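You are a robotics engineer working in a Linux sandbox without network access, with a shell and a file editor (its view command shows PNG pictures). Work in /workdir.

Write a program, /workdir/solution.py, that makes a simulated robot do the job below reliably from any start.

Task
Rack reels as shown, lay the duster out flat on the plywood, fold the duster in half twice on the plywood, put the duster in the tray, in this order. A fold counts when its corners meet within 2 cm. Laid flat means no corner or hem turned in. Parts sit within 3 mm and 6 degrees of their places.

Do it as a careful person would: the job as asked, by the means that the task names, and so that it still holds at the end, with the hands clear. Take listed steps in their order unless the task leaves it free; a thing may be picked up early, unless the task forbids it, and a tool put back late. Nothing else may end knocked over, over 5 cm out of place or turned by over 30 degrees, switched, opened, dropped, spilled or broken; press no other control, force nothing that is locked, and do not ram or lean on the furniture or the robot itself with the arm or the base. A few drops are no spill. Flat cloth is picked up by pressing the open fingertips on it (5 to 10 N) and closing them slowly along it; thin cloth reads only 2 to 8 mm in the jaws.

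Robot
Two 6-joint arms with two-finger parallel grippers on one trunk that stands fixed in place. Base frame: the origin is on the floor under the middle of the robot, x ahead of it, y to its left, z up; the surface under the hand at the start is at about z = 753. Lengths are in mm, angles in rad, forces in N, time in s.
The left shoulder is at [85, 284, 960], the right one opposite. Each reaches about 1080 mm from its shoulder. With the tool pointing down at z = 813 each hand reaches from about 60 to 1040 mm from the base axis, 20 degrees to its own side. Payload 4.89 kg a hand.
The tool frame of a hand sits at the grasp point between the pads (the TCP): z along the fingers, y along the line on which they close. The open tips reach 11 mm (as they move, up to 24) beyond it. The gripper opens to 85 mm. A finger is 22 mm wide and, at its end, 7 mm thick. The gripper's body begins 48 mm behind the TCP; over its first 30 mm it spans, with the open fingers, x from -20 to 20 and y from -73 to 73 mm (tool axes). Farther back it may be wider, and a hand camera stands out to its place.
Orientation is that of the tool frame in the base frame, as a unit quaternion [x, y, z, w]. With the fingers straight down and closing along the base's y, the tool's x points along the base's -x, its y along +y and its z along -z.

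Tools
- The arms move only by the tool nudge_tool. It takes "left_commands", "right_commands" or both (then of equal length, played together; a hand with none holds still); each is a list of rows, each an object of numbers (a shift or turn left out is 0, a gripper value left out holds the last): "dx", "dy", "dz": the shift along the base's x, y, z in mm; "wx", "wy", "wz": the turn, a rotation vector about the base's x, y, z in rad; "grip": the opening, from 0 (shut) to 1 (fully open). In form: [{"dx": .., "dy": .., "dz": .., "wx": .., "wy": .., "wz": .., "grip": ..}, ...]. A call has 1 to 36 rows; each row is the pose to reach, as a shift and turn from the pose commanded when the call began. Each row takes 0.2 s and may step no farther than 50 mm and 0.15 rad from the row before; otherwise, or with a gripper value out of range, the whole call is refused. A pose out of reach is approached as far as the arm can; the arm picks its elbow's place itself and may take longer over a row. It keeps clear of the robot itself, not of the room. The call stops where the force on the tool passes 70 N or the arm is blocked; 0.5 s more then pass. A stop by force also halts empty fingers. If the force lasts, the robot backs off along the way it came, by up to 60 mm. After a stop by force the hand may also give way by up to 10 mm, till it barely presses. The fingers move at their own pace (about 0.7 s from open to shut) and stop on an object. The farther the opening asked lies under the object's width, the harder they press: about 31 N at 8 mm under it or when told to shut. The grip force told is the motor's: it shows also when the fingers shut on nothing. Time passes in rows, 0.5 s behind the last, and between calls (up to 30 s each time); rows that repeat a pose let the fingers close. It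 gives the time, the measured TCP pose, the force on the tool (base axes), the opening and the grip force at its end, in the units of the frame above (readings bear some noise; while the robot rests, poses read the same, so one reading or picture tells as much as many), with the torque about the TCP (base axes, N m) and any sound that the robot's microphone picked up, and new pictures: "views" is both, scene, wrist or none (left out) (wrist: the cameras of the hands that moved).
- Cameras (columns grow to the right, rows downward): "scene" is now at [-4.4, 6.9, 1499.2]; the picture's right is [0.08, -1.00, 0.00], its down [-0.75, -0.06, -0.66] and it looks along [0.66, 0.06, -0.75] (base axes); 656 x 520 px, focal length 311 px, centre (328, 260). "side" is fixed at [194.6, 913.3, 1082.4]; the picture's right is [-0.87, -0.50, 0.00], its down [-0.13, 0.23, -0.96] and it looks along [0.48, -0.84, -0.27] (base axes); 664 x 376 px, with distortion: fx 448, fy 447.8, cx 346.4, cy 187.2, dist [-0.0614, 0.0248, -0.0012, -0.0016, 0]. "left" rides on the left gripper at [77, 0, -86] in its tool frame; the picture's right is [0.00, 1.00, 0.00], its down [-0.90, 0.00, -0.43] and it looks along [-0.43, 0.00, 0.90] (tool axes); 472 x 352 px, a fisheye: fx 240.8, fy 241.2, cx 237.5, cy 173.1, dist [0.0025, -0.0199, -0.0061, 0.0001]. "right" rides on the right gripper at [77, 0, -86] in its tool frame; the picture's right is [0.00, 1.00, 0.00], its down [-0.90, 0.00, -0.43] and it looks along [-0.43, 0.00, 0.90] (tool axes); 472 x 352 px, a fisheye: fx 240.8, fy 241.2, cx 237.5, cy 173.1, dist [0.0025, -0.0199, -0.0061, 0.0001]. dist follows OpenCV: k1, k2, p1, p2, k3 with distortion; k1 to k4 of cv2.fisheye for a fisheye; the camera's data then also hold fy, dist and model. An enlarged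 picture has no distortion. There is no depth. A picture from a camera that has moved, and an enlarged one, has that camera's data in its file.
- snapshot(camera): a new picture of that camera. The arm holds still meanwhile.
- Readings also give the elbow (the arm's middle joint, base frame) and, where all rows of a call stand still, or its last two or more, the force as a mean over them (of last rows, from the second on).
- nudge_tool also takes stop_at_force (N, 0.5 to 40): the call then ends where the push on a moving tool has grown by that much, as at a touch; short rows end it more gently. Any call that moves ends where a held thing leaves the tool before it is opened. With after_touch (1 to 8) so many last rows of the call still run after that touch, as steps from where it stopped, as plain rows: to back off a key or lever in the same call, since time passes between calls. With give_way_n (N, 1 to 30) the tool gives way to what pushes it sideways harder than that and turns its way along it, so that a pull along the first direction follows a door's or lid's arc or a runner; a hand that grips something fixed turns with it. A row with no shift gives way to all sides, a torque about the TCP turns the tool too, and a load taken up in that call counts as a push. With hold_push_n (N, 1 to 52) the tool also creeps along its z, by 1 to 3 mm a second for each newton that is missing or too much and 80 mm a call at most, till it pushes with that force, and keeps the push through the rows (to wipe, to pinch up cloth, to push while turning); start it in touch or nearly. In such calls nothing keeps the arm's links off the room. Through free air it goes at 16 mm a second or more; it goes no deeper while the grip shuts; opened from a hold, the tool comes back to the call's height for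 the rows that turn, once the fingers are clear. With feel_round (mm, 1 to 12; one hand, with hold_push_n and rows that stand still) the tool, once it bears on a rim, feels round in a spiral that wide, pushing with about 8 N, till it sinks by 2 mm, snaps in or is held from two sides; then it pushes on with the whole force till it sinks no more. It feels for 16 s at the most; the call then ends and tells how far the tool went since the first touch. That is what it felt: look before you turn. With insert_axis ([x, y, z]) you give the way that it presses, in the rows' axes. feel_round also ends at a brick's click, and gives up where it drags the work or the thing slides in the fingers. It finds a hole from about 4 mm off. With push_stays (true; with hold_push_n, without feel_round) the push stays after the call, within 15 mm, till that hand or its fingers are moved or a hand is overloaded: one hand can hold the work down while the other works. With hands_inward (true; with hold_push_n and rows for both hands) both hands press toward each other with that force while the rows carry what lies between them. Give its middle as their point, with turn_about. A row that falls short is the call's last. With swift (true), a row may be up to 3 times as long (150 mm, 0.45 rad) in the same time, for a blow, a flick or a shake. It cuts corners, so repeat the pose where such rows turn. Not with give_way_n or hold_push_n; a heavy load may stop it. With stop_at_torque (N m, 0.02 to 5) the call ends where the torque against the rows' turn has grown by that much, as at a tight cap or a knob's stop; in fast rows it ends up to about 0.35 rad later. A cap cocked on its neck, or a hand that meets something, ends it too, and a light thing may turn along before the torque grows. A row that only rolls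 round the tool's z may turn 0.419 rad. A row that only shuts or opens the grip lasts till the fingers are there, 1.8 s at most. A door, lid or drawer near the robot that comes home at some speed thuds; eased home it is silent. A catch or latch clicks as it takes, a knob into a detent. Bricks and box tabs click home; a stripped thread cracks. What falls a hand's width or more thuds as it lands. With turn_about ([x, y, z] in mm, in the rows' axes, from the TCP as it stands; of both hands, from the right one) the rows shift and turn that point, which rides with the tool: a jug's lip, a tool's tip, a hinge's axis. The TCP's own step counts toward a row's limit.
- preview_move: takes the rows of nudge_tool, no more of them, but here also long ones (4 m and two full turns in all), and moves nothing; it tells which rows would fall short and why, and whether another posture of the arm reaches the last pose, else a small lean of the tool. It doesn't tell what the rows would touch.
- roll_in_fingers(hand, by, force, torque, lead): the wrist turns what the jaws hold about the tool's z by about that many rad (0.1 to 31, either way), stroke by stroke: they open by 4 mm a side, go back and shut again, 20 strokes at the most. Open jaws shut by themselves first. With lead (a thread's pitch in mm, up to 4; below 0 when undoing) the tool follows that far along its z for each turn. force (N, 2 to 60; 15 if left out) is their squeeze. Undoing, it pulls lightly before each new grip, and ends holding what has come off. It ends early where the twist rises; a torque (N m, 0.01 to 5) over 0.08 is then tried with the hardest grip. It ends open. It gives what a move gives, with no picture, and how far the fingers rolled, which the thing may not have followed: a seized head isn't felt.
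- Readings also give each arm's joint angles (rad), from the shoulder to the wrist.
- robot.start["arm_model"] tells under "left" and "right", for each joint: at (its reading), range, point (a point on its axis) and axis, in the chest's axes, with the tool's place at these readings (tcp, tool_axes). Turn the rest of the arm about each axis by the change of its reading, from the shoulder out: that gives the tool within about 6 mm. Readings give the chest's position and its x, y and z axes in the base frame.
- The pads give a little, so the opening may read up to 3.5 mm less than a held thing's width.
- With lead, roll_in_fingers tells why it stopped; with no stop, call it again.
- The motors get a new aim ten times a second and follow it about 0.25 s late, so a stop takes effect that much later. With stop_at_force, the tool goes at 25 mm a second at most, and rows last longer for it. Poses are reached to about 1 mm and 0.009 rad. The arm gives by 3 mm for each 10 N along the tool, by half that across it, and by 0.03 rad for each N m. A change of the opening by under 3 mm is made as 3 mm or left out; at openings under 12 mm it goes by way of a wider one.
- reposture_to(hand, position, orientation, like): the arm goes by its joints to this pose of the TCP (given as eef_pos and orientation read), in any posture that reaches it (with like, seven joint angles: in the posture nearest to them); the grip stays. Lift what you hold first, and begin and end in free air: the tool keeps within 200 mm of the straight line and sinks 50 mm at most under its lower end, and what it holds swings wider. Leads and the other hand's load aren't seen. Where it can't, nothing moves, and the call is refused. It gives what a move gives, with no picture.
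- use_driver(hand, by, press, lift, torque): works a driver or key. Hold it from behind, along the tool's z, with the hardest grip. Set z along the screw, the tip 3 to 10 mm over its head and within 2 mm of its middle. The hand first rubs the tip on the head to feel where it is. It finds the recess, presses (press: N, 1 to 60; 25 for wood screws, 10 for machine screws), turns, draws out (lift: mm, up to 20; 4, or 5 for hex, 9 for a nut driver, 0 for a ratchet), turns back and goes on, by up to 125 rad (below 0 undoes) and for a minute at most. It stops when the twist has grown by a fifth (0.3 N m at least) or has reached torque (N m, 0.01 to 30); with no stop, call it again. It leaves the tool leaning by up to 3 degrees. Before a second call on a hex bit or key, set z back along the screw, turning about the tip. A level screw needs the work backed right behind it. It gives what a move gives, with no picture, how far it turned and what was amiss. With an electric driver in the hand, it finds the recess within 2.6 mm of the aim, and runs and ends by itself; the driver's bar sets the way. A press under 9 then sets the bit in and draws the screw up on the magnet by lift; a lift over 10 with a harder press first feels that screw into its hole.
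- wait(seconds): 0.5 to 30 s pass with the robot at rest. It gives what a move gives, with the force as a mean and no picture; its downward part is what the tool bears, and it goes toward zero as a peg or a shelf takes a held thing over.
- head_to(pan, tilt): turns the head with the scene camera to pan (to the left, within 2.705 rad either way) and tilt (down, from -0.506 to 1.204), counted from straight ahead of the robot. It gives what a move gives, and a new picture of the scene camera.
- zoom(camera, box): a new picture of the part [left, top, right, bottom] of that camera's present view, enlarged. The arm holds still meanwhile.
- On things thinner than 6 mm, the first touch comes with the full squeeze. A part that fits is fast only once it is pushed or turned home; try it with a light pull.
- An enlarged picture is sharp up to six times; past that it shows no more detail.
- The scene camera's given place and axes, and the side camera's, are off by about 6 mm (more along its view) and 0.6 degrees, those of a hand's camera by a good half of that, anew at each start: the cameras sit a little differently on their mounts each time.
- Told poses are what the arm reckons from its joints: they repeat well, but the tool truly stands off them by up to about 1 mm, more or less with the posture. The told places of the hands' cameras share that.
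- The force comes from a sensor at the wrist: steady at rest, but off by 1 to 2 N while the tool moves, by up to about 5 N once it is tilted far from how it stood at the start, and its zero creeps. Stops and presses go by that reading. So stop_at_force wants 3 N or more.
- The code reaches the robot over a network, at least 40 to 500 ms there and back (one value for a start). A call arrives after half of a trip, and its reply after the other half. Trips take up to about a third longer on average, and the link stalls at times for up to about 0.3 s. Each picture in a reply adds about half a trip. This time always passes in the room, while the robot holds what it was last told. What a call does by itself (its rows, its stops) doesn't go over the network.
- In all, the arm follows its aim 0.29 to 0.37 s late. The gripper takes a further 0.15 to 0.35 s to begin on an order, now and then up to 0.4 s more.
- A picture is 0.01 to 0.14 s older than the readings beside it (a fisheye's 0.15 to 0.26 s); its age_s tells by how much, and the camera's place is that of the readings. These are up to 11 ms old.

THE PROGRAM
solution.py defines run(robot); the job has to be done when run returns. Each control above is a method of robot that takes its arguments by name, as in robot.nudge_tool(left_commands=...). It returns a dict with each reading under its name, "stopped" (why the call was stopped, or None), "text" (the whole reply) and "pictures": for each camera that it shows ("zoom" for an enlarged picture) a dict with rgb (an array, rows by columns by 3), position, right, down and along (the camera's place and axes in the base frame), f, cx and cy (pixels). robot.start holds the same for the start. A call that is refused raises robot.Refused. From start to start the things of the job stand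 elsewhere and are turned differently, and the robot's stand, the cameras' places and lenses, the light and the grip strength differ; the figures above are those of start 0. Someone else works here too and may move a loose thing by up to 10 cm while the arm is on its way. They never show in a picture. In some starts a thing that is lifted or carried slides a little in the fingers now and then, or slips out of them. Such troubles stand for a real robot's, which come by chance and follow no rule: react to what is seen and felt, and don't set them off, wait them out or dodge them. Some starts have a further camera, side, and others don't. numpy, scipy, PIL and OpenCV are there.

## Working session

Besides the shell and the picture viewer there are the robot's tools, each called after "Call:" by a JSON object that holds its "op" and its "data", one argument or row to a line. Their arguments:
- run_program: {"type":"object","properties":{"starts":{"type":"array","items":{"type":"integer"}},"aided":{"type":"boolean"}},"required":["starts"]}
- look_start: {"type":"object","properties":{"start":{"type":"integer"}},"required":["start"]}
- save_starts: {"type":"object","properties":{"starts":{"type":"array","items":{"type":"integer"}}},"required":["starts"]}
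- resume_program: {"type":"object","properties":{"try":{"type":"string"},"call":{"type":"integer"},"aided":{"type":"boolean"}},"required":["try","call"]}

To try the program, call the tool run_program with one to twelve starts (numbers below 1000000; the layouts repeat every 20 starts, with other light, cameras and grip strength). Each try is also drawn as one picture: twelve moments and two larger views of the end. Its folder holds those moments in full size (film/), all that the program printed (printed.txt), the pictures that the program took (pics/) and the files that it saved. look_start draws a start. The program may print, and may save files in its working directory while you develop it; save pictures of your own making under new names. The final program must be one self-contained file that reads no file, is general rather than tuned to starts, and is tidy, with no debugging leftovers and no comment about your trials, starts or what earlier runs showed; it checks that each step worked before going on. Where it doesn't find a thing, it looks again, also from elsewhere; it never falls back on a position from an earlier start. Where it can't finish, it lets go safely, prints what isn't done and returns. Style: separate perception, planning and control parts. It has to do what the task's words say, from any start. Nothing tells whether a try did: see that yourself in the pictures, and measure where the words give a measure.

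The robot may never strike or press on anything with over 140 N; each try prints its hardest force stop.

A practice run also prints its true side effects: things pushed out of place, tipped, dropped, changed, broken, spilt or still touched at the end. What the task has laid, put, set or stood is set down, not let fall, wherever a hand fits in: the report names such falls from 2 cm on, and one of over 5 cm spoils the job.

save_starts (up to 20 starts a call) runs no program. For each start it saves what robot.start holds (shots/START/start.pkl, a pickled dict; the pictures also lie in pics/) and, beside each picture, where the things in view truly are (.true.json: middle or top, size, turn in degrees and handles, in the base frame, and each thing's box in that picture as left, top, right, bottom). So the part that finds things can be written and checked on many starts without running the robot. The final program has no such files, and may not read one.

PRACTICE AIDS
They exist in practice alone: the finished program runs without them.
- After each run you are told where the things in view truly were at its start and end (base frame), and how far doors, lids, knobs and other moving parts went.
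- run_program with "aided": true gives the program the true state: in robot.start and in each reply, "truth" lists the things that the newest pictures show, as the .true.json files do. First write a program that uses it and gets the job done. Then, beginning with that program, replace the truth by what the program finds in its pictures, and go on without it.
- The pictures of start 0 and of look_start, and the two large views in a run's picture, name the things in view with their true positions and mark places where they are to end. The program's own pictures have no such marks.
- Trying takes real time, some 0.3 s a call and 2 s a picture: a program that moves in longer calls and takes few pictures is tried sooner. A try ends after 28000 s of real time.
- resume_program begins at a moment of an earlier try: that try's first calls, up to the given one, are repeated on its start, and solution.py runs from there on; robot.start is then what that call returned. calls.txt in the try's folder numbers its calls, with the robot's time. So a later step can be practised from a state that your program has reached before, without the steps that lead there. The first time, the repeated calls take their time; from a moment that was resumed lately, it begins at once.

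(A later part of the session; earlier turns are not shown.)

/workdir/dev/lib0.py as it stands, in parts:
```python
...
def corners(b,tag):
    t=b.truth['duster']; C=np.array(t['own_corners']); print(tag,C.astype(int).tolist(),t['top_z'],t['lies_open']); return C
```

View /workdir/dev/o2.png

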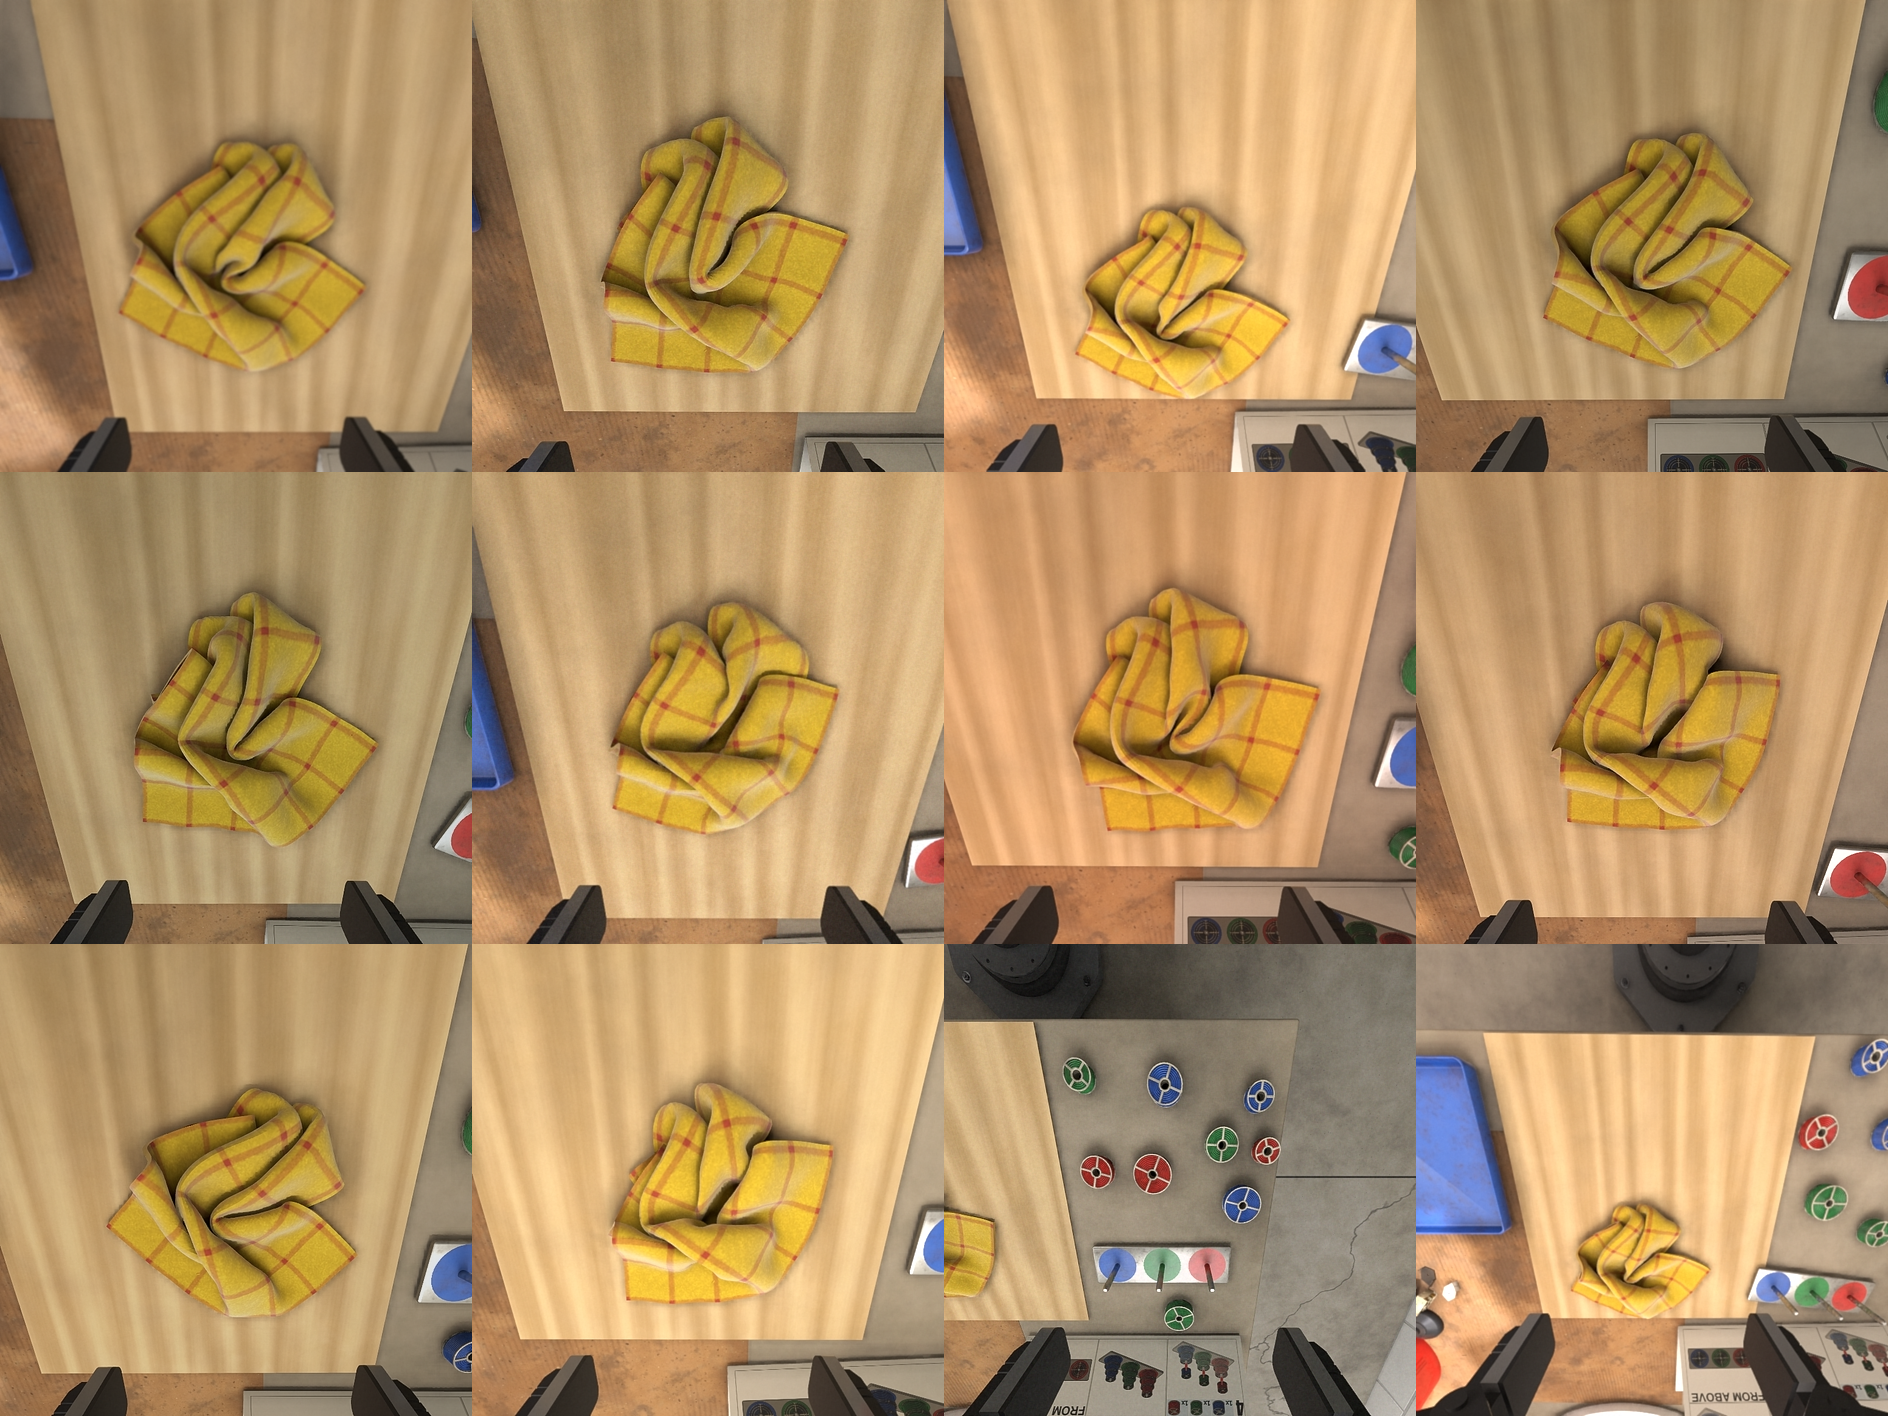

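```bash
cd /workdir; mkdir -p src
cat > src/a_head.py <<'EOF'
"""Rack the reels, lay the duster out flat, fold it twice and put it in the tray.

The file has four parts: perception (pictures to places), planning (places to hand poses),
control (hand poses to robot calls) and the job, which runs the steps and checks each one.
Lengths are in mm, angles in rad, places in the robot's base frame.
"""
import itertools
from dataclasses import dataclass, field

import cv2
import numpy as np
from scipy import ndimage
from scipy.optimize import least_squares
from scipy.spatial.transform import Rotation

# The bench and the things on it.
PLYWOOD_Z = 753.0
TABLE_Z = 750.0
PLYWOOD_HALF = 213.0
TRAY_FLOOR_Z = 754.0
TRAY_RIM_Z = 780.0
TRAY_SIDE = 226.0
COLOURS = ("red", "green", "blue")
REEL_SIZES = ("large", "medium", "small")  # the order in which the leaflet stacks them
REEL_RADII = (27.0, 22.0, 17.0)
REEL_HEIGHT = 24.0
HUB_RADIUS = 6.0
RIM_INSET = 1.0  # from a reel's outside to the middle of its bright rim
DISC_RADIUS = 32.0
DISC_Z = 759.0
PEG_PITCH = 76.0
PEG_TOP_Z = 840.0
DUSTER_SIDE = 312.0
LAYER = 6.0

UP = np.array([0.0, 0.0, 1.0])


def at(xy, z):
    """The point above xy at height z."""
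    return np.array([xy[0], xy[1], z], float)


def unit(vector):
    return np.asarray(vector, float) / max(np.linalg.norm(vector), 1e-9)


def heading(angle):
    return np.array([np.cos(angle), np.sin(angle)])


def bearing(vector):
    return float(np.arctan2(vector[1], vector[0]))


def left_of(vector):
    return np.array([-vector[1], vector[0]])


def wrap(angle, period=2 * np.pi):
    return (angle + period / 2) % period - period / 2


def distance(a, b):
    """The level distance between two places."""
    return float(np.hypot(a[0] - b[0], a[1] - b[1]))


EOF
cat > src/b_camera.py <<'EOF'
# ======================================================================================
# Perception: cameras
# ======================================================================================

class View:
    """A picture with its camera. `mend` is a shift and a turn of the camera, in its own axes."""

    def __init__(self, picture, mend=np.zeros(6)):
        self.picture = picture
        self.rgb = picture["rgb"]
        told = np.column_stack([picture["right"], picture["down"], picture["along"]])
        self.position = np.asarray(picture["position"], float) + told @ mend[:3]
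        self.axes = told @ Rotation.from_rotvec(mend[3:]).as_matrix()
        self.focal = np.array([picture["f"], picture.get("fy", picture["f"])])
        self.centre = np.array([picture["cx"], picture["cy"]])
        self.fisheye = picture["dist"] if picture.get("model") == "fisheye" else None

    def project(self, points):
        local = (np.asarray(points, float) - self.position) @ self.axes
        if self.fisheye is None:
            return local[..., :2] / np.maximum(local[..., 2:], 1e-3) * self.focal + self.centre
        off_axis = np.maximum(np.linalg.norm(local[..., :2], axis=-1, keepdims=True), 1e-9)
        angle = np.minimum(np.arctan2(off_axis, local[..., 2:]), 1.4)
        bent = angle * (1 + sum(k * angle ** (2 * i + 2) for i, k in enumerate(self.fisheye)))
        return local[..., :2] / off_axis * bent * self.focal + self.centre

    def on_plane(self, pixels, point, normal=UP):
        """Where the rays through these pixels of an undistorted picture meet a plane."""
        flat = (np.asarray(pixels, float) - self.centre) / self.focal
        rays = np.concatenate([flat, np.ones_like(flat[..., :1])], axis=-1) @ self.axes.T
        reach = ((point - self.position) @ normal) / (rays @ normal)
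        return self.position + rays * reach[..., None]

    def sample(self, points):
        """The colours at a 2-D array of points; black where the picture does not reach."""
        pixels = (self.project(points) - 0.5).astype(np.float32)
        return cv2.remap(self.rgb.astype(np.float32), pixels, None, cv2.INTER_LINEAR)


class PlanView:
    """A view redrawn as seen from straight above, true to scale at height z."""

    def __init__(self, view, centre, half, z, cell=1.0):
        self.corner = np.asarray(centre[:2], float) + half
        self.cell = cell
        count = int(2 * half / cell) + 1
        places = self.place(np.stack(np.meshgrid(np.arange(count), np.arange(count)), axis=-1))
        self.rgb = view.sample(np.dstack([places, np.full((count, count), z)]))
        self.seen = self.rgb.max(axis=2) > 0

    def place(self, cells):
        return self.corner - np.asarray(cells, float)[..., ::-1] * self.cell

    def cells(self, places):
        return (self.corner - np.asarray(places, float)[..., :2])[..., ::-1] / self.cell

    def read(self, image, places):
        cells = self.cells(places)
        return ndimage.map_coordinates(image, [cells[..., 1], cells[..., 0]], order=1)

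    def ring_mean(self, image, inner, outer):
        """The mean of the image over a ring round each cell."""
        reach = int(np.ceil(outer / self.cell)) + 1
        radius = np.hypot(*np.mgrid[-reach:reach + 1, -reach:reach + 1]) * self.cell
        kernel = np.clip(np.minimum(radius - inner, outer - radius) / self.cell + 0.5, 0, 1)
        return cv2.filter2D(image, -1, (kernel / kernel.sum()).astype(np.float32))

    def peaks(self, score, least, apart):
        """The places of the score's local maxima, best first."""
        size = int(2 * apart / self.cell) + 1
        rows, columns = np.nonzero((score >= ndimage.maximum_filter(score, size)) & (score > least))
        order = np.argsort(-score[rows, columns])
        return self.place(np.column_stack([columns, rows])[order])


def calibrate(sightings):
    """The mend of a hand camera that makes its sightings of the same points agree.

    Each sighting is (picture, name of the point, its rough place at its known height, pixel).
    """
    places = {name: place for _, name, place, _ in sightings}
    names = list(places)
    spread = np.array([3.0, 3.0, 3.0, 0.006, 0.006, 0.006])

    def misses(values):
        mend, found = values[:6] * spread, dict(zip(names, values[6:].reshape(-1, 2)))
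        views = {id(picture): View(picture, mend) for picture, *_ in sightings}
        errors = [views[id(picture)].on_plane(pixel, place)[:2] - found[name]
                  for picture, name, place, pixel in sightings]
        return np.concatenate([values[:6] * 0.5, np.ravel(errors) / 0.4])

    first = np.concatenate([np.zeros(6), np.ravel([places[name][:2] for name in names])])
    return least_squares(misses, first, loss="soft_l1").x[:6] * spread


EOF
cat > src/c_reels.py <<'EOF'
# ======================================================================================
# Perception: reels and rack
# ======================================================================================

@dataclass
class Reel:
    colour: int
    size: int
    top: np.ndarray  # the middle of its upper face
    spokes: float  # the bearing of one of its four spokes
    quality: float
    normal: np.ndarray = field(default_factory=UP.copy)

    @property
    def radius(self):
        return REEL_RADII[self.size]


def reel_name(colour, size):
    return f"{REEL_SIZES[size]} {COLOURS[colour]} reel"


def tint(rgb, colour):
    """How far one colour channel stands out over the other two."""
    others = np.delete(rgb, colour, axis=-1).max(axis=-1)
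    return (rgb[..., colour] - others) / (rgb.mean(axis=-1) + 15)


def whiteness(rgb):
    return rgb.min(axis=-1)


def circle_points(centre, radii, normal=UP, count=72):
    """Points round a centre, as an array of angles by radii; the first angle is along x."""
    first = unit(np.array([1.0, 0, 0]) - normal * normal[0])
    angles = np.arange(count) * 2 * np.pi / count
    ways = np.outer(np.cos(angles), first) + np.outer(np.sin(angles), np.cross(normal, first))
    return centre + ways[:, None, :] * np.asarray(radii, float)[None, :, None]


def trace_circle(view, centre, radius, colour=None, normal=UP, reach=4.0):
    """Points on a bright ring or, given a colour, on the edge of a disc of that colour."""
    step = 0.25
    radii = radius + np.arange(-reach - 2.5, reach + 2.5 + step, step)
    points = circle_points(centre, radii, normal)
    rgb = view.sample(points)
    if colour is None:
        level = ndimage.gaussian_filter1d(whiteness(rgb), 2.0, axis=1)
        inside, outside = np.roll(level, 9, axis=1), np.roll(level, -9, axis=1)
        response = (level - np.maximum((inside + outside) / 2, inside)) / (level.max(1)[:, None] + 15)
        least = 0.07
    else:
        level = ndimage.gaussian_filter1d(tint(rgb, colour), 2.0, axis=1)
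        response = np.roll(level, 5, axis=1) - np.roll(level, -5, axis=1)
        least = 0.04
    best = response[:, 10:-10].argmax(axis=1) + 10
    rays = np.arange(len(best))
    return points[rays, best][(response[rays, best] > least) & (rgb.max(axis=2).min(axis=1) > 0)]


def fit_circle(view, centre, radius, colour=None, reach=4.0):
    """The middle of a level circle near `centre`, and the share of its outline that was seen."""
    centre = np.array(centre, float)
    share = 0.0
    for width in (reach, 2.0):
        points = trace_circle(view, centre, radius, colour, reach=width)[:, :2]
        if len(points) < 12:
            return centre, 0.0
        grid = np.arange(-width, width + 0.1, 0.5)
        trials = centre[:2] + np.stack(np.meshgrid(grid, grid), axis=-1).reshape(-1, 2)
        off = np.linalg.norm(points - trials[:, None], axis=2) - radius
        first = trials[np.exp(-(off / 0.8) ** 2).sum(axis=1).argmax()]
        fit = least_squares(lambda xy: np.linalg.norm(points - xy, axis=1) - radius, first,
                            loss="cauchy", f_scale=0.4)
        centre[:2] = fit.x
        share = np.sum(np.abs(fit.fun) < 0.9) / 72
    return centre, float(share)


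def read_face(view, top, radius, normal=UP):
    """The colour of a reel's face, how strong it is, the spokes' bearing and how clear they are."""
    rgb = view.sample(circle_points(top, np.linspace(HUB_RADIUS + 3, radius - 4, 8), normal, 120))
    tints = [np.median(tint(rgb, colour)) for colour in range(3)]
    level = whiteness(rgb).mean(axis=1)
    wave = np.fft.rfft(level)
    return int(np.argmax(tints)), max(tints), -np.angle(wave[4]) / 4, abs(wave[4]) / (abs(wave[0]) + 1)


def rim_score(plan, radius):
    """How much each cell looks like the middle of a reel of this radius."""
    level = whiteness(plan.rgb)
    rim, inside, outside = (plan.ring_mean(level, r - 0.7, r + 0.7)
                            for r in radius - RIM_INSET + np.array([0.0, -3.2, 3.2]))
    return (rim - np.maximum((inside + outside) / 2, inside)) / (rim + 15)


def disc_score(plan, colour):
    """How much each cell looks like the middle of one of the rack's discs."""
    level = np.clip(tint(plan.rgb, colour), -0.1, 0.4)
    return (plan.ring_mean(level, DISC_RADIUS - 4, DISC_RADIUS - 1)
            - plan.ring_mean(level, DISC_RADIUS + 1, DISC_RADIUS + 3))


def find_reels(view, centre, half, z=TABLE_Z + REEL_HEIGHT):
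    """The reels that stand upright with their faces at about height z, best first."""
    plan = PlanView(view, centre, half, z)
    coloured = np.max([plan.ring_mean(tint(plan.rgb, c), 8, 14) for c in range(3)], axis=0) > 0.15
    found = []
    for size, radius in enumerate(REEL_RADII):
        for place in plan.peaks(rim_score(plan, radius) * coloured, 0.08, 12)[:25]:
            top, share = fit_circle(view, at(place, z), radius - RIM_INSET, reach=2.5)
            colour, strength, spokes, clear = read_face(view, top, radius)
            if share > 0.55 and strength > 0.25 and clear > 0.08:
                found.append(Reel(colour, size, top, spokes, share))
    reels = []
    for reel in sorted(found, key=lambda r: -r.quality):
        if all(distance(reel.top, other.top) > 25 for other in reels):
            reels.append(reel)
    return reels


def stack_top(level):
    """The height of what lies uppermost on a peg that carries `level` reels."""
    return DISC_Z + REEL_HEIGHT * level


def find_peg(view, place, colour, level, reach=4.0):
    """The middle of the disc or the uppermost reel at a peg, and the share of it that was seen."""
    if level == 0:
        return fit_circle(view, at(place, DISC_Z), DISC_RADIUS, colour, reach)
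    return fit_circle(view, at(place, stack_top(level)), REEL_RADII[level - 1] - RIM_INSET, reach=reach)


def find_rack(view, centre, half):
    """The places of the red, green and blue peg and how many reels each carries, or None."""
    plans = [PlanView(view, centre, half, stack_top(level)) for level in range(4)]
    rims = [rim_score(plans[level], REEL_RADII[level - 1]) for level in (1, 2, 3)]
    scores = []
    for colour in range(3):
        stacked = [rim * (plan.ring_mean(tint(plan.rgb, colour), 8, 14) > 0.15)
                   for rim, plan in zip(rims, plans[1:])]
        best = np.max([disc_score(plans[0], colour)] + stacked, axis=0)
        scores.append(ndimage.maximum_filter(best, 3))
    ways = heading(np.radians(np.arange(360))).T * PEG_PITCH
    trials = []
    for middle in plans[0].peaks(scores[1], 0.04, 10)[:10]:
        ends = np.minimum(plans[0].read(scores[0], middle + ways), plans[0].read(scores[2], middle - ways))
        trials.append((ends.max(), middle, ways[ends.argmax()]))
    for score, middle, way in sorted(trials, key=lambda trial: -trial[0])[:3]:
        pegs = [read_peg(view, middle + way * (1 - colour), colour) for colour in range(3)]
        if score > 0.04 and all(pegs):
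            places = np.array([place[:2] for place, _ in pegs])
            way = unit(places[0] - places[2]) * PEG_PITCH
            straight = places.mean(axis=0) + np.outer([1, 0, -1], way)
            if np.abs(straight - places).max() < 3.0:
                return straight, [level for _, level in pegs]
    return None


def read_peg(view, place, colour):
    """The middle of a peg near `place` and the number of reels on it, or None."""
    for level in (3, 2, 1, 0):
        top, share = find_peg(view, place, colour, level)
        if level == 0:
            return (top, 0) if share > 0.5 else None
        face, strength, _, _ = read_face(view, top, REEL_RADII[level - 1])
        if share > 0.55 and face == colour and strength > 0.25:
            return top, level


def find_held_reel(view, colour, size, top, across):
    """The reel in the jaws, which close along `across`; it may have slid or tipped between them."""
    radius = REEL_RADII[size] - RIM_INSET
    along = np.cross(across, UP)

    def pose(values):
        normal = Rotation.from_rotvec(across * values[3]).apply(UP)
        return top + along * values[0] + across * values[1] + UP * values[2], normal

    level = ndimage.gaussian_filter(whiteness(view.rgb).astype(np.float32), 2.0)

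    def contrast(values):
        centre, normal = pose(values)
        pixels = view.project(circle_points(centre, [radius, radius - 3.2, HUB_RADIUS, 3.0], normal, 36))
        rim, wire, hub, hole = ndimage.map_coordinates(level, [pixels[..., 1], pixels[..., 0]], order=1).mean(0)
        return rim - wire + 0.5 * (hub - hole)

    trials = itertools.product(np.arange(-12, 12.1, 1.5), [0], np.arange(-10, 4.1, 2), np.arange(-0.3, 0.31, 0.1))
    values = np.array(max(trials, key=contrast), float)
    share = 0.0
    for reach in (3.0, 1.5):
        centre, normal = pose(values)
        rim = view.project(trace_circle(view, centre, radius, normal=normal, reach=reach))
        if len(rim) < 20:
            return None

        def misses(trial):
            middle, face = pose(trial)
            return np.linalg.norm(view.on_plane(rim, middle, face) - middle, axis=1) - radius

        fit = least_squares(misses, values, loss="cauchy", f_scale=0.3, x_scale=[1, 1, 1, 0.03])
        values, share = fit.x, np.sum(np.abs(fit.fun) < 0.7) / 72
    centre, normal = pose(values)
    face, _, spokes, _ = read_face(view, centre, REEL_RADII[size], normal)
    return Reel(colour, size, centre, spokes, share, normal) if share > 0.5 and face == colour else None


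EOF
cat > dev/common.py <<'EOF'
import json,glob,sys,os,numpy as np,cv2
np.set_printoptions(precision=1,suppress=True,linewidth=200)
def load_src(g):
    src=''.join(open(f).read() for f in sorted(glob.glob('/workdir/src/*.py')))
    open('/tmp/all_src.py','w').write(src)
    exec(compile(src,'/tmp/all_src.py','exec'),g)
def pic(f):
    d=json.load(open(f[:-4]+'.json')); d={k:(np.array(v) if isinstance(v,list) else v) for k,v in d.items()}
    d['rgb']=cv2.imread(f)[...,::-1].copy(); return d
def zooms(run): return sorted(glob.glob(f'/workdir/runs/{run}/pics/*zoom.png'))
EOF
cat > dev/t_reels.py <<'EOF'
from common import *
import time
load_src(globals())
for s in [1,4,6,7,8,9,12,15,16,19]:
    run=f'015_start{s}'; T=json.load(open(f'/workdir/runs/{run}/truth.json')); P=[pic(f) for f in zooms(run)[1:4]]
    c=np.mean([t['centre'] for k,t in T.items() if 'reel' in k],0)
    S=[];out=[]; t0=time.time()
    for p in P:
        v=View(p); R=find_reels(v,c,380); rk=find_rack(v,c,380)
        bad=[(reel_name(r.colour,r.size),r.top,r.quality) for r in R if distance(r.top,T[reel_name(r.colour,r.size)]['centre'])>15]
        out.append((len(R),round(min(r.quality for r in R),2),rk and rk[1],bad))
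        S+=[(p,(r.colour,r.size),r.top,v.project(r.top)) for r in R]
    t1=time.time(); m=calibrate(S); 
    E=[];A=[];K=[]
    for p in P:
        v=View(p,m)
        for r in find_reels(v,c,380):
            t=T[reel_name(r.colour,r.size)]; E.append(r.top[:2]-t['centre'][:2]); A.append(np.degrees(wrap(r.spokes-np.radians(t['yaw']),np.pi/2)))
        rk=find_rack(v,c,380)
        if rk: K.append(rk[0][1]-T['reel rack']['centre'][:2])
    print(s,out,'%.1fs'%(t1-t0)); print('   mend',m[:3],np.degrees(m[3:])*10,'err',np.mean(E,0),np.abs(E).max(0),'ang %.1f'%np.abs(A).max(),'rack',np.array(K).round(1).tolist())
EOF
cd dev; python3 t_reels.py
```

```text
1 [(8, 0.85, None, []), (8, 0.67, None, []), (9, 0.85, None, [])] 6.4s
   mend [ 0.3 -1.4 -2.3] [-1.9  0.1  2.9] err [-1.9 -0.3] [3.  2.2] ang 1.2 rack []Traceback (most recent call last):
  File "/workdir/dev/t_reels.py", line 11, in <module>
    out.append((len(R),round(min(r.quality for r in R),2),rk and rk[1],bad))
                             ~~~^^^^^^^^^^^^^^^^^^^^^^
ValueError: min() iterable argument is empty
```

```bash
cd /workdir && ls && ls src dev runs && wc -l src/*
```

```text
dev
pics
runs
shots
solution.py
src
start0
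dev:
common.py
e1.py
e2.py
e3.py
e4.py
e5.py
e6.py
e7.py
e8.py
e9.py
go.sh
lib0.py
m0.png
m12.png
m18.png
m6.png
mont.py
o.png
o2.png
t_reels.py

runs:
002_start0
003_start0
004_start0
005_start0
006_start0
007_start0
008_start0
009_start0
010_start0
011_start0
012_start0
013_start0
014_start0
015_start1
015_start12
015_start15
015_start16
015_start19
015_start4
015_start6
015_start7
015_start8
015_start9

src:
a_head.py
b_camera.py
c_reels.py
   68 src/a_head.py
   95 src/b_camera.py
  207 src/c_reels.py
  370 total
```

```bash
cd /workdir && cat src/a_head.py src/b_camera.py src/c_reels.py
```

```text
"""Rack the reels, lay the duster out flat, fold it twice and put it in the tray.

The file has four parts: perception (pictures to places), planning (places to hand poses),
control (hand poses to robot calls) and the job, which runs the steps and checks each one.
Lengths are in mm, angles in rad, places in the robot's base frame.
"""
import itertools
from dataclasses import dataclass, field

import cv2
import numpy as np
from scipy import ndimage
from scipy.optimize import least_squares
from scipy.spatial.transform import Rotation

# The bench and the things on it.
PLYWOOD_Z = 753.0
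TABLE_Z = 750.0
PLYWOOD_HALF = 213.0
TRAY_FLOOR_Z = 754.0
TRAY_RIM_Z = 780.0
TRAY_SIDE = 226.0
COLOURS = ("red", "green", "blue")
REEL_SIZES = ("large", "medium", "small")  # the order in which the leaflet stacks them
REEL_RADII = (27.0, 22.0, 17.0)
REEL_HEIGHT = 24.0
HUB_RADIUS = 6.0
RIM_INSET = 1.0  # from a reel's outside to the middle of its bright rim
DISC_RADIUS = 32.0
DISC_Z = 759.0
PEG_PITCH = 76.0
PEG_TOP_Z = 840.0
DUSTER_SIDE = 312.0
LAYER = 6.0

UP = np.array([0.0, 0.0, 1.0])


def at(xy, z):
    """The point above xy at height z."""
    return np.array([xy[0], xy[1], z], float)


def unit(vector):
    return np.asarray(vector, float) / max(np.linalg.norm(vector), 1e-9)


def heading(angle):
    return np.array([np.cos(angle), np.sin(angle)])


def bearing(vector):
    return float(np.arctan2(vector[1], vector[0]))


def left_of(vector):
    return np.array([-vector[1], vector[0]])


def wrap(angle, period=2 * np.pi):
    return (angle + period / 2) % period - period / 2


def distance(a, b):
    """The level distance between two places."""
    return float(np.hypot(a[0] - b[0], a[1] - b[1]))


# ======================================================================================
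# Perception: cameras
# ======================================================================================

class View:
    """A picture with its camera. `mend` is a shift and a turn of the camera, in its own axes."""

    def __init__(self, picture, mend=np.zeros(6)):
        self.picture = picture
        self.rgb = picture["rgb"]
        told = np.column_stack([picture["right"], picture["down"], picture["along"]])
        self.position = np.asarray(picture["position"], float) + told @ mend[:3]
        self.axes = told @ Rotation.from_rotvec(mend[3:]).as_matrix()
        self.focal = np.array([picture["f"], picture.get("fy", picture["f"])])
        self.centre = np.array([picture["cx"], picture["cy"]])
        self.fisheye = picture["dist"] if picture.get("model") == "fisheye" else None

    def project(self, points):
        local = (np.asarray(points, float) - self.position) @ self.axes
        if self.fisheye is None:
            return local[..., :2] / np.maximum(local[..., 2:], 1e-3) * self.focal + self.centre
        off_axis = np.maximum(np.linalg.norm(local[..., :2], axis=-1, keepdims=True), 1e-9)
        angle = np.minimum(np.arctan2(off_axis, local[..., 2:]), 1.4)
        bent = angle * (1 + sum(k * angle ** (2 * i + 2) for i, k in enumerate(self.fisheye)))
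        return local[..., :2] / off_axis * bent * self.focal + self.centre

    def on_plane(self, pixels, point, normal=UP):
        """Where the rays through these pixels of an undistorted picture meet a plane."""
        flat = (np.asarray(pixels, float) - self.centre) / self.focal
        rays = np.concatenate([flat, np.ones_like(flat[..., :1])], axis=-1) @ self.axes.T
        reach = ((point - self.position) @ normal) / (rays @ normal)
        return self.position + rays * reach[..., None]

    def sample(self, points):
        """The colours at a 2-D array of points; black where the picture does not reach."""
        pixels = (self.project(points) - 0.5).astype(np.float32)
        return cv2.remap(self.rgb.astype(np.float32), pixels, None, cv2.INTER_LINEAR)


class PlanView:
    """A view redrawn as seen from straight above, true to scale at height z."""

    def __init__(self, view, centre, half, z, cell=1.0):
        self.corner = np.asarray(centre[:2], float) + half
        self.cell = cell
        count = int(2 * half / cell) + 1
        places = self.place(np.stack(np.meshgrid(np.arange(count), np.arange(count)), axis=-1))
        self.rgb = view.sample(np.dstack([places, np.full((count, count), z)]))
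        self.seen = self.rgb.max(axis=2) > 0

    def place(self, cells):
        return self.corner - np.asarray(cells, float)[..., ::-1] * self.cell

    def cells(self, places):
        return (self.corner - np.asarray(places, float)[..., :2])[..., ::-1] / self.cell

    def read(self, image, places):
        cells = self.cells(places)
        return ndimage.map_coordinates(image, [cells[..., 1], cells[..., 0]], order=1)

    def ring_mean(self, image, inner, outer):
        """The mean of the image over a ring round each cell."""
        reach = int(np.ceil(outer / self.cell)) + 1
        radius = np.hypot(*np.mgrid[-reach:reach + 1, -reach:reach + 1]) * self.cell
        kernel = np.clip(np.minimum(radius - inner, outer - radius) / self.cell + 0.5, 0, 1)
        return cv2.filter2D(image, -1, (kernel / kernel.sum()).astype(np.float32))

    def peaks(self, score, least, apart):
        """The places of the score's local maxima, best first."""
        size = int(2 * apart / self.cell) + 1
        rows, columns = np.nonzero((score >= ndimage.maximum_filter(score, size)) & (score > least))
        order = np.argsort(-score[rows, columns])
        return self.place(np.column_stack([columns, rows])[order])


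def calibrate(sightings):
    """The mend of a hand camera that makes its sightings of the same points agree.

    Each sighting is (picture, name of the point, its rough place at its known height, pixel).
    """
    places = {name: place for _, name, place, _ in sightings}
    names = list(places)
    spread = np.array([3.0, 3.0, 3.0, 0.006, 0.006, 0.006])

    def misses(values):
        mend, found = values[:6] * spread, dict(zip(names, values[6:].reshape(-1, 2)))
        views = {id(picture): View(picture, mend) for picture, *_ in sightings}
        errors = [views[id(picture)].on_plane(pixel, place)[:2] - found[name]
                  for picture, name, place, pixel in sightings]
        return np.concatenate([values[:6] * 0.5, np.ravel(errors) / 0.4])

    first = np.concatenate([np.zeros(6), np.ravel([places[name][:2] for name in names])])
    return least_squares(misses, first, loss="soft_l1").x[:6] * spread


# ======================================================================================
# Perception: reels and rack
# ======================================================================================

@dataclass
class Reel:
    colour: int
    size: int
    top: np.ndarray  # the middle of its upper face
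    spokes: float  # the bearing of one of its four spokes
    quality: float
    normal: np.ndarray = field(default_factory=UP.copy)

    @property
    def radius(self):
        return REEL_RADII[self.size]


def reel_name(colour, size):
    return f"{REEL_SIZES[size]} {COLOURS[colour]} reel"


def tint(rgb, colour):
    """How far one colour channel stands out over the other two."""
    others = np.delete(rgb, colour, axis=-1).max(axis=-1)
    return (rgb[..., colour] - others) / (rgb.mean(axis=-1) + 15)


def whiteness(rgb):
    return rgb.min(axis=-1)


def circle_points(centre, radii, normal=UP, count=72):
    """Points round a centre, as an array of angles by radii; the first angle is along x."""
    first = unit(np.array([1.0, 0, 0]) - normal * normal[0])
    angles = np.arange(count) * 2 * np.pi / count
    ways = np.outer(np.cos(angles), first) + np.outer(np.sin(angles), np.cross(normal, first))
    return centre + ways[:, None, :] * np.asarray(radii, float)[None, :, None]


def trace_circle(view, centre, radius, colour=None, normal=UP, reach=4.0):
    """Points on a bright ring or, given a colour, on the edge of a disc of that colour."""
    step = 0.25
    radii = radius + np.arange(-reach - 2.5, reach + 2.5 + step, step)
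    points = circle_points(centre, radii, normal)
    rgb = view.sample(points)
    if colour is None:
        level = ndimage.gaussian_filter1d(whiteness(rgb), 2.0, axis=1)
        inside, outside = np.roll(level, 9, axis=1), np.roll(level, -9, axis=1)
        response = (level - np.maximum((inside + outside) / 2, inside)) / (level.max(1)[:, None] + 15)
        least = 0.07
    else:
        level = ndimage.gaussian_filter1d(tint(rgb, colour), 2.0, axis=1)
        response = np.roll(level, 5, axis=1) - np.roll(level, -5, axis=1)
        least = 0.04
    best = response[:, 10:-10].argmax(axis=1) + 10
    rays = np.arange(len(best))
    return points[rays, best][(response[rays, best] > least) & (rgb.max(axis=2).min(axis=1) > 0)]


def fit_circle(view, centre, radius, colour=None, reach=4.0):
    """The middle of a level circle near `centre`, and the share of its outline that was seen."""
    centre = np.array(centre, float)
    share = 0.0
    for width in (reach, 2.0):
        points = trace_circle(view, centre, radius, colour, reach=width)[:, :2]
        if len(points) < 12:
            return centre, 0.0
        grid = np.arange(-width, width + 0.1, 0.5)
        trials = centre[:2] + np.stack(np.meshgrid(grid, grid), axis=-1).reshape(-1, 2)
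        off = np.linalg.norm(points - trials[:, None], axis=2) - radius
        first = trials[np.exp(-(off / 0.8) ** 2).sum(axis=1).argmax()]
        fit = least_squares(lambda xy: np.linalg.norm(points - xy, axis=1) - radius, first,
                            loss="cauchy", f_scale=0.4)
        centre[:2] = fit.x
        share = np.sum(np.abs(fit.fun) < 0.9) / 72
    return centre, float(share)


def read_face(view, top, radius, normal=UP):
    """The colour of a reel's face, how strong it is, the spokes' bearing and how clear they are."""
    rgb = view.sample(circle_points(top, np.linspace(HUB_RADIUS + 3, radius - 4, 8), normal, 120))
    tints = [np.median(tint(rgb, colour)) for colour in range(3)]
    level = whiteness(rgb).mean(axis=1)
    wave = np.fft.rfft(level)
    return int(np.argmax(tints)), max(tints), -np.angle(wave[4]) / 4, abs(wave[4]) / (abs(wave[0]) + 1)


def rim_score(plan, radius):
    """How much each cell looks like the middle of a reel of this radius."""
    level = whiteness(plan.rgb)
    rim, inside, outside = (plan.ring_mean(level, r - 0.7, r + 0.7)
                            for r in radius - RIM_INSET + np.array([0.0, -3.2, 3.2]))
    return (rim - np.maximum((inside + outside) / 2, inside)) / (rim + 15)


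def disc_score(plan, colour):
    """How much each cell looks like the middle of one of the rack's discs."""
    level = np.clip(tint(plan.rgb, colour), -0.1, 0.4)
    return (plan.ring_mean(level, DISC_RADIUS - 4, DISC_RADIUS - 1)
            - plan.ring_mean(level, DISC_RADIUS + 1, DISC_RADIUS + 3))


def find_reels(view, centre, half, z=TABLE_Z + REEL_HEIGHT):
    """The reels that stand upright with their faces at about height z, best first."""
    plan = PlanView(view, centre, half, z)
    coloured = np.max([plan.ring_mean(tint(plan.rgb, c), 8, 14) for c in range(3)], axis=0) > 0.15
    found = []
    for size, radius in enumerate(REEL_RADII):
        for place in plan.peaks(rim_score(plan, radius) * coloured, 0.08, 12)[:25]:
            top, share = fit_circle(view, at(place, z), radius - RIM_INSET, reach=2.5)
            colour, strength, spokes, clear = read_face(view, top, radius)
            if share > 0.55 and strength > 0.25 and clear > 0.08:
                found.append(Reel(colour, size, top, spokes, share))
    reels = []
    for reel in sorted(found, key=lambda r: -r.quality):
        if all(distance(reel.top, other.top) > 25 for other in reels):
            reels.append(reel)
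    return reels


def stack_top(level):
    """The height of what lies uppermost on a peg that carries `level` reels."""
    return DISC_Z + REEL_HEIGHT * level


def find_peg(view, place, colour, level, reach=4.0):
    """The middle of the disc or the uppermost reel at a peg, and the share of it that was seen."""
    if level == 0:
        return fit_circle(view, at(place, DISC_Z), DISC_RADIUS, colour, reach)
    return fit_circle(view, at(place, stack_top(level)), REEL_RADII[level - 1] - RIM_INSET, reach=reach)


def find_rack(view, centre, half):
    """The places of the red, green and blue peg and how many reels each carries, or None."""
    plans = [PlanView(view, centre, half, stack_top(level)) for level in range(4)]
    rims = [rim_score(plans[level], REEL_RADII[level - 1]) for level in (1, 2, 3)]
    scores = []
    for colour in range(3):
        stacked = [rim * (plan.ring_mean(tint(plan.rgb, colour), 8, 14) > 0.15)
                   for rim, plan in zip(rims, plans[1:])]
        best = np.max([disc_score(plans[0], colour)] + stacked, axis=0)
        scores.append(ndimage.maximum_filter(best, 3))
    ways = heading(np.radians(np.arange(360))).T * PEG_PITCH
    trials = []
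    for middle in plans[0].peaks(scores[1], 0.04, 10)[:10]:
        ends = np.minimum(plans[0].read(scores[0], middle + ways), plans[0].read(scores[2], middle - ways))
        trials.append((ends.max(), middle, ways[ends.argmax()]))
    for score, middle, way in sorted(trials, key=lambda trial: -trial[0])[:3]:
        pegs = [read_peg(view, middle + way * (1 - colour), colour) for colour in range(3)]
        if score > 0.04 and all(pegs):
            places = np.array([place[:2] for place, _ in pegs])
            way = unit(places[0] - places[2]) * PEG_PITCH
            straight = places.mean(axis=0) + np.outer([1, 0, -1], way)
            if np.abs(straight - places).max() < 3.0:
                return straight, [level for _, level in pegs]
    return None


def read_peg(view, place, colour):
    """The middle of a peg near `place` and the number of reels on it, or None."""
    for level in (3, 2, 1, 0):
        top, share = find_peg(view, place, colour, level)
        if level == 0:
            return (top, 0) if share > 0.5 else None
        face, strength, _, _ = read_face(view, top, REEL_RADII[level - 1])
        if share > 0.55 and face == colour and strength > 0.25:
            return top, level


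def find_held_reel(view, colour, size, top, across):
    """The reel in the jaws, which close along `across`; it may have slid or tipped between them."""
    radius = REEL_RADII[size] - RIM_INSET
    along = np.cross(across, UP)

    def pose(values):
        normal = Rotation.from_rotvec(across * values[3]).apply(UP)
        return top + along * values[0] + across * values[1] + UP * values[2], normal

    level = ndimage.gaussian_filter(whiteness(view.rgb).astype(np.float32), 2.0)

    def contrast(values):
        centre, normal = pose(values)
        pixels = view.project(circle_points(centre, [radius, radius - 3.2, HUB_RADIUS, 3.0], normal, 36))
        rim, wire, hub, hole = ndimage.map_coordinates(level, [pixels[..., 1], pixels[..., 0]], order=1).mean(0)
        return rim - wire + 0.5 * (hub - hole)

    trials = itertools.product(np.arange(-12, 12.1, 1.5), [0], np.arange(-10, 4.1, 2), np.arange(-0.3, 0.31, 0.1))
    values = np.array(max(trials, key=contrast), float)
    share = 0.0
    for reach in (3.0, 1.5):
        centre, normal = pose(values)
        rim = view.project(trace_circle(view, centre, radius, normal=normal, reach=reach))
        if len(rim) < 20:
            return None

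        def misses(trial):
            middle, face = pose(trial)
            return np.linalg.norm(view.on_plane(rim, middle, face) - middle, axis=1) - radius

        fit = least_squares(misses, values, loss="cauchy", f_scale=0.3, x_scale=[1, 1, 1, 0.03])
        values, share = fit.x, np.sum(np.abs(fit.fun) < 0.7) / 72
    centre, normal = pose(values)
    face, _, spokes, _ = read_face(view, centre, REEL_RADII[size], normal)
    return Reel(colour, size, centre, spokes, share, normal) if share > 0.5 and face == colour else None
```

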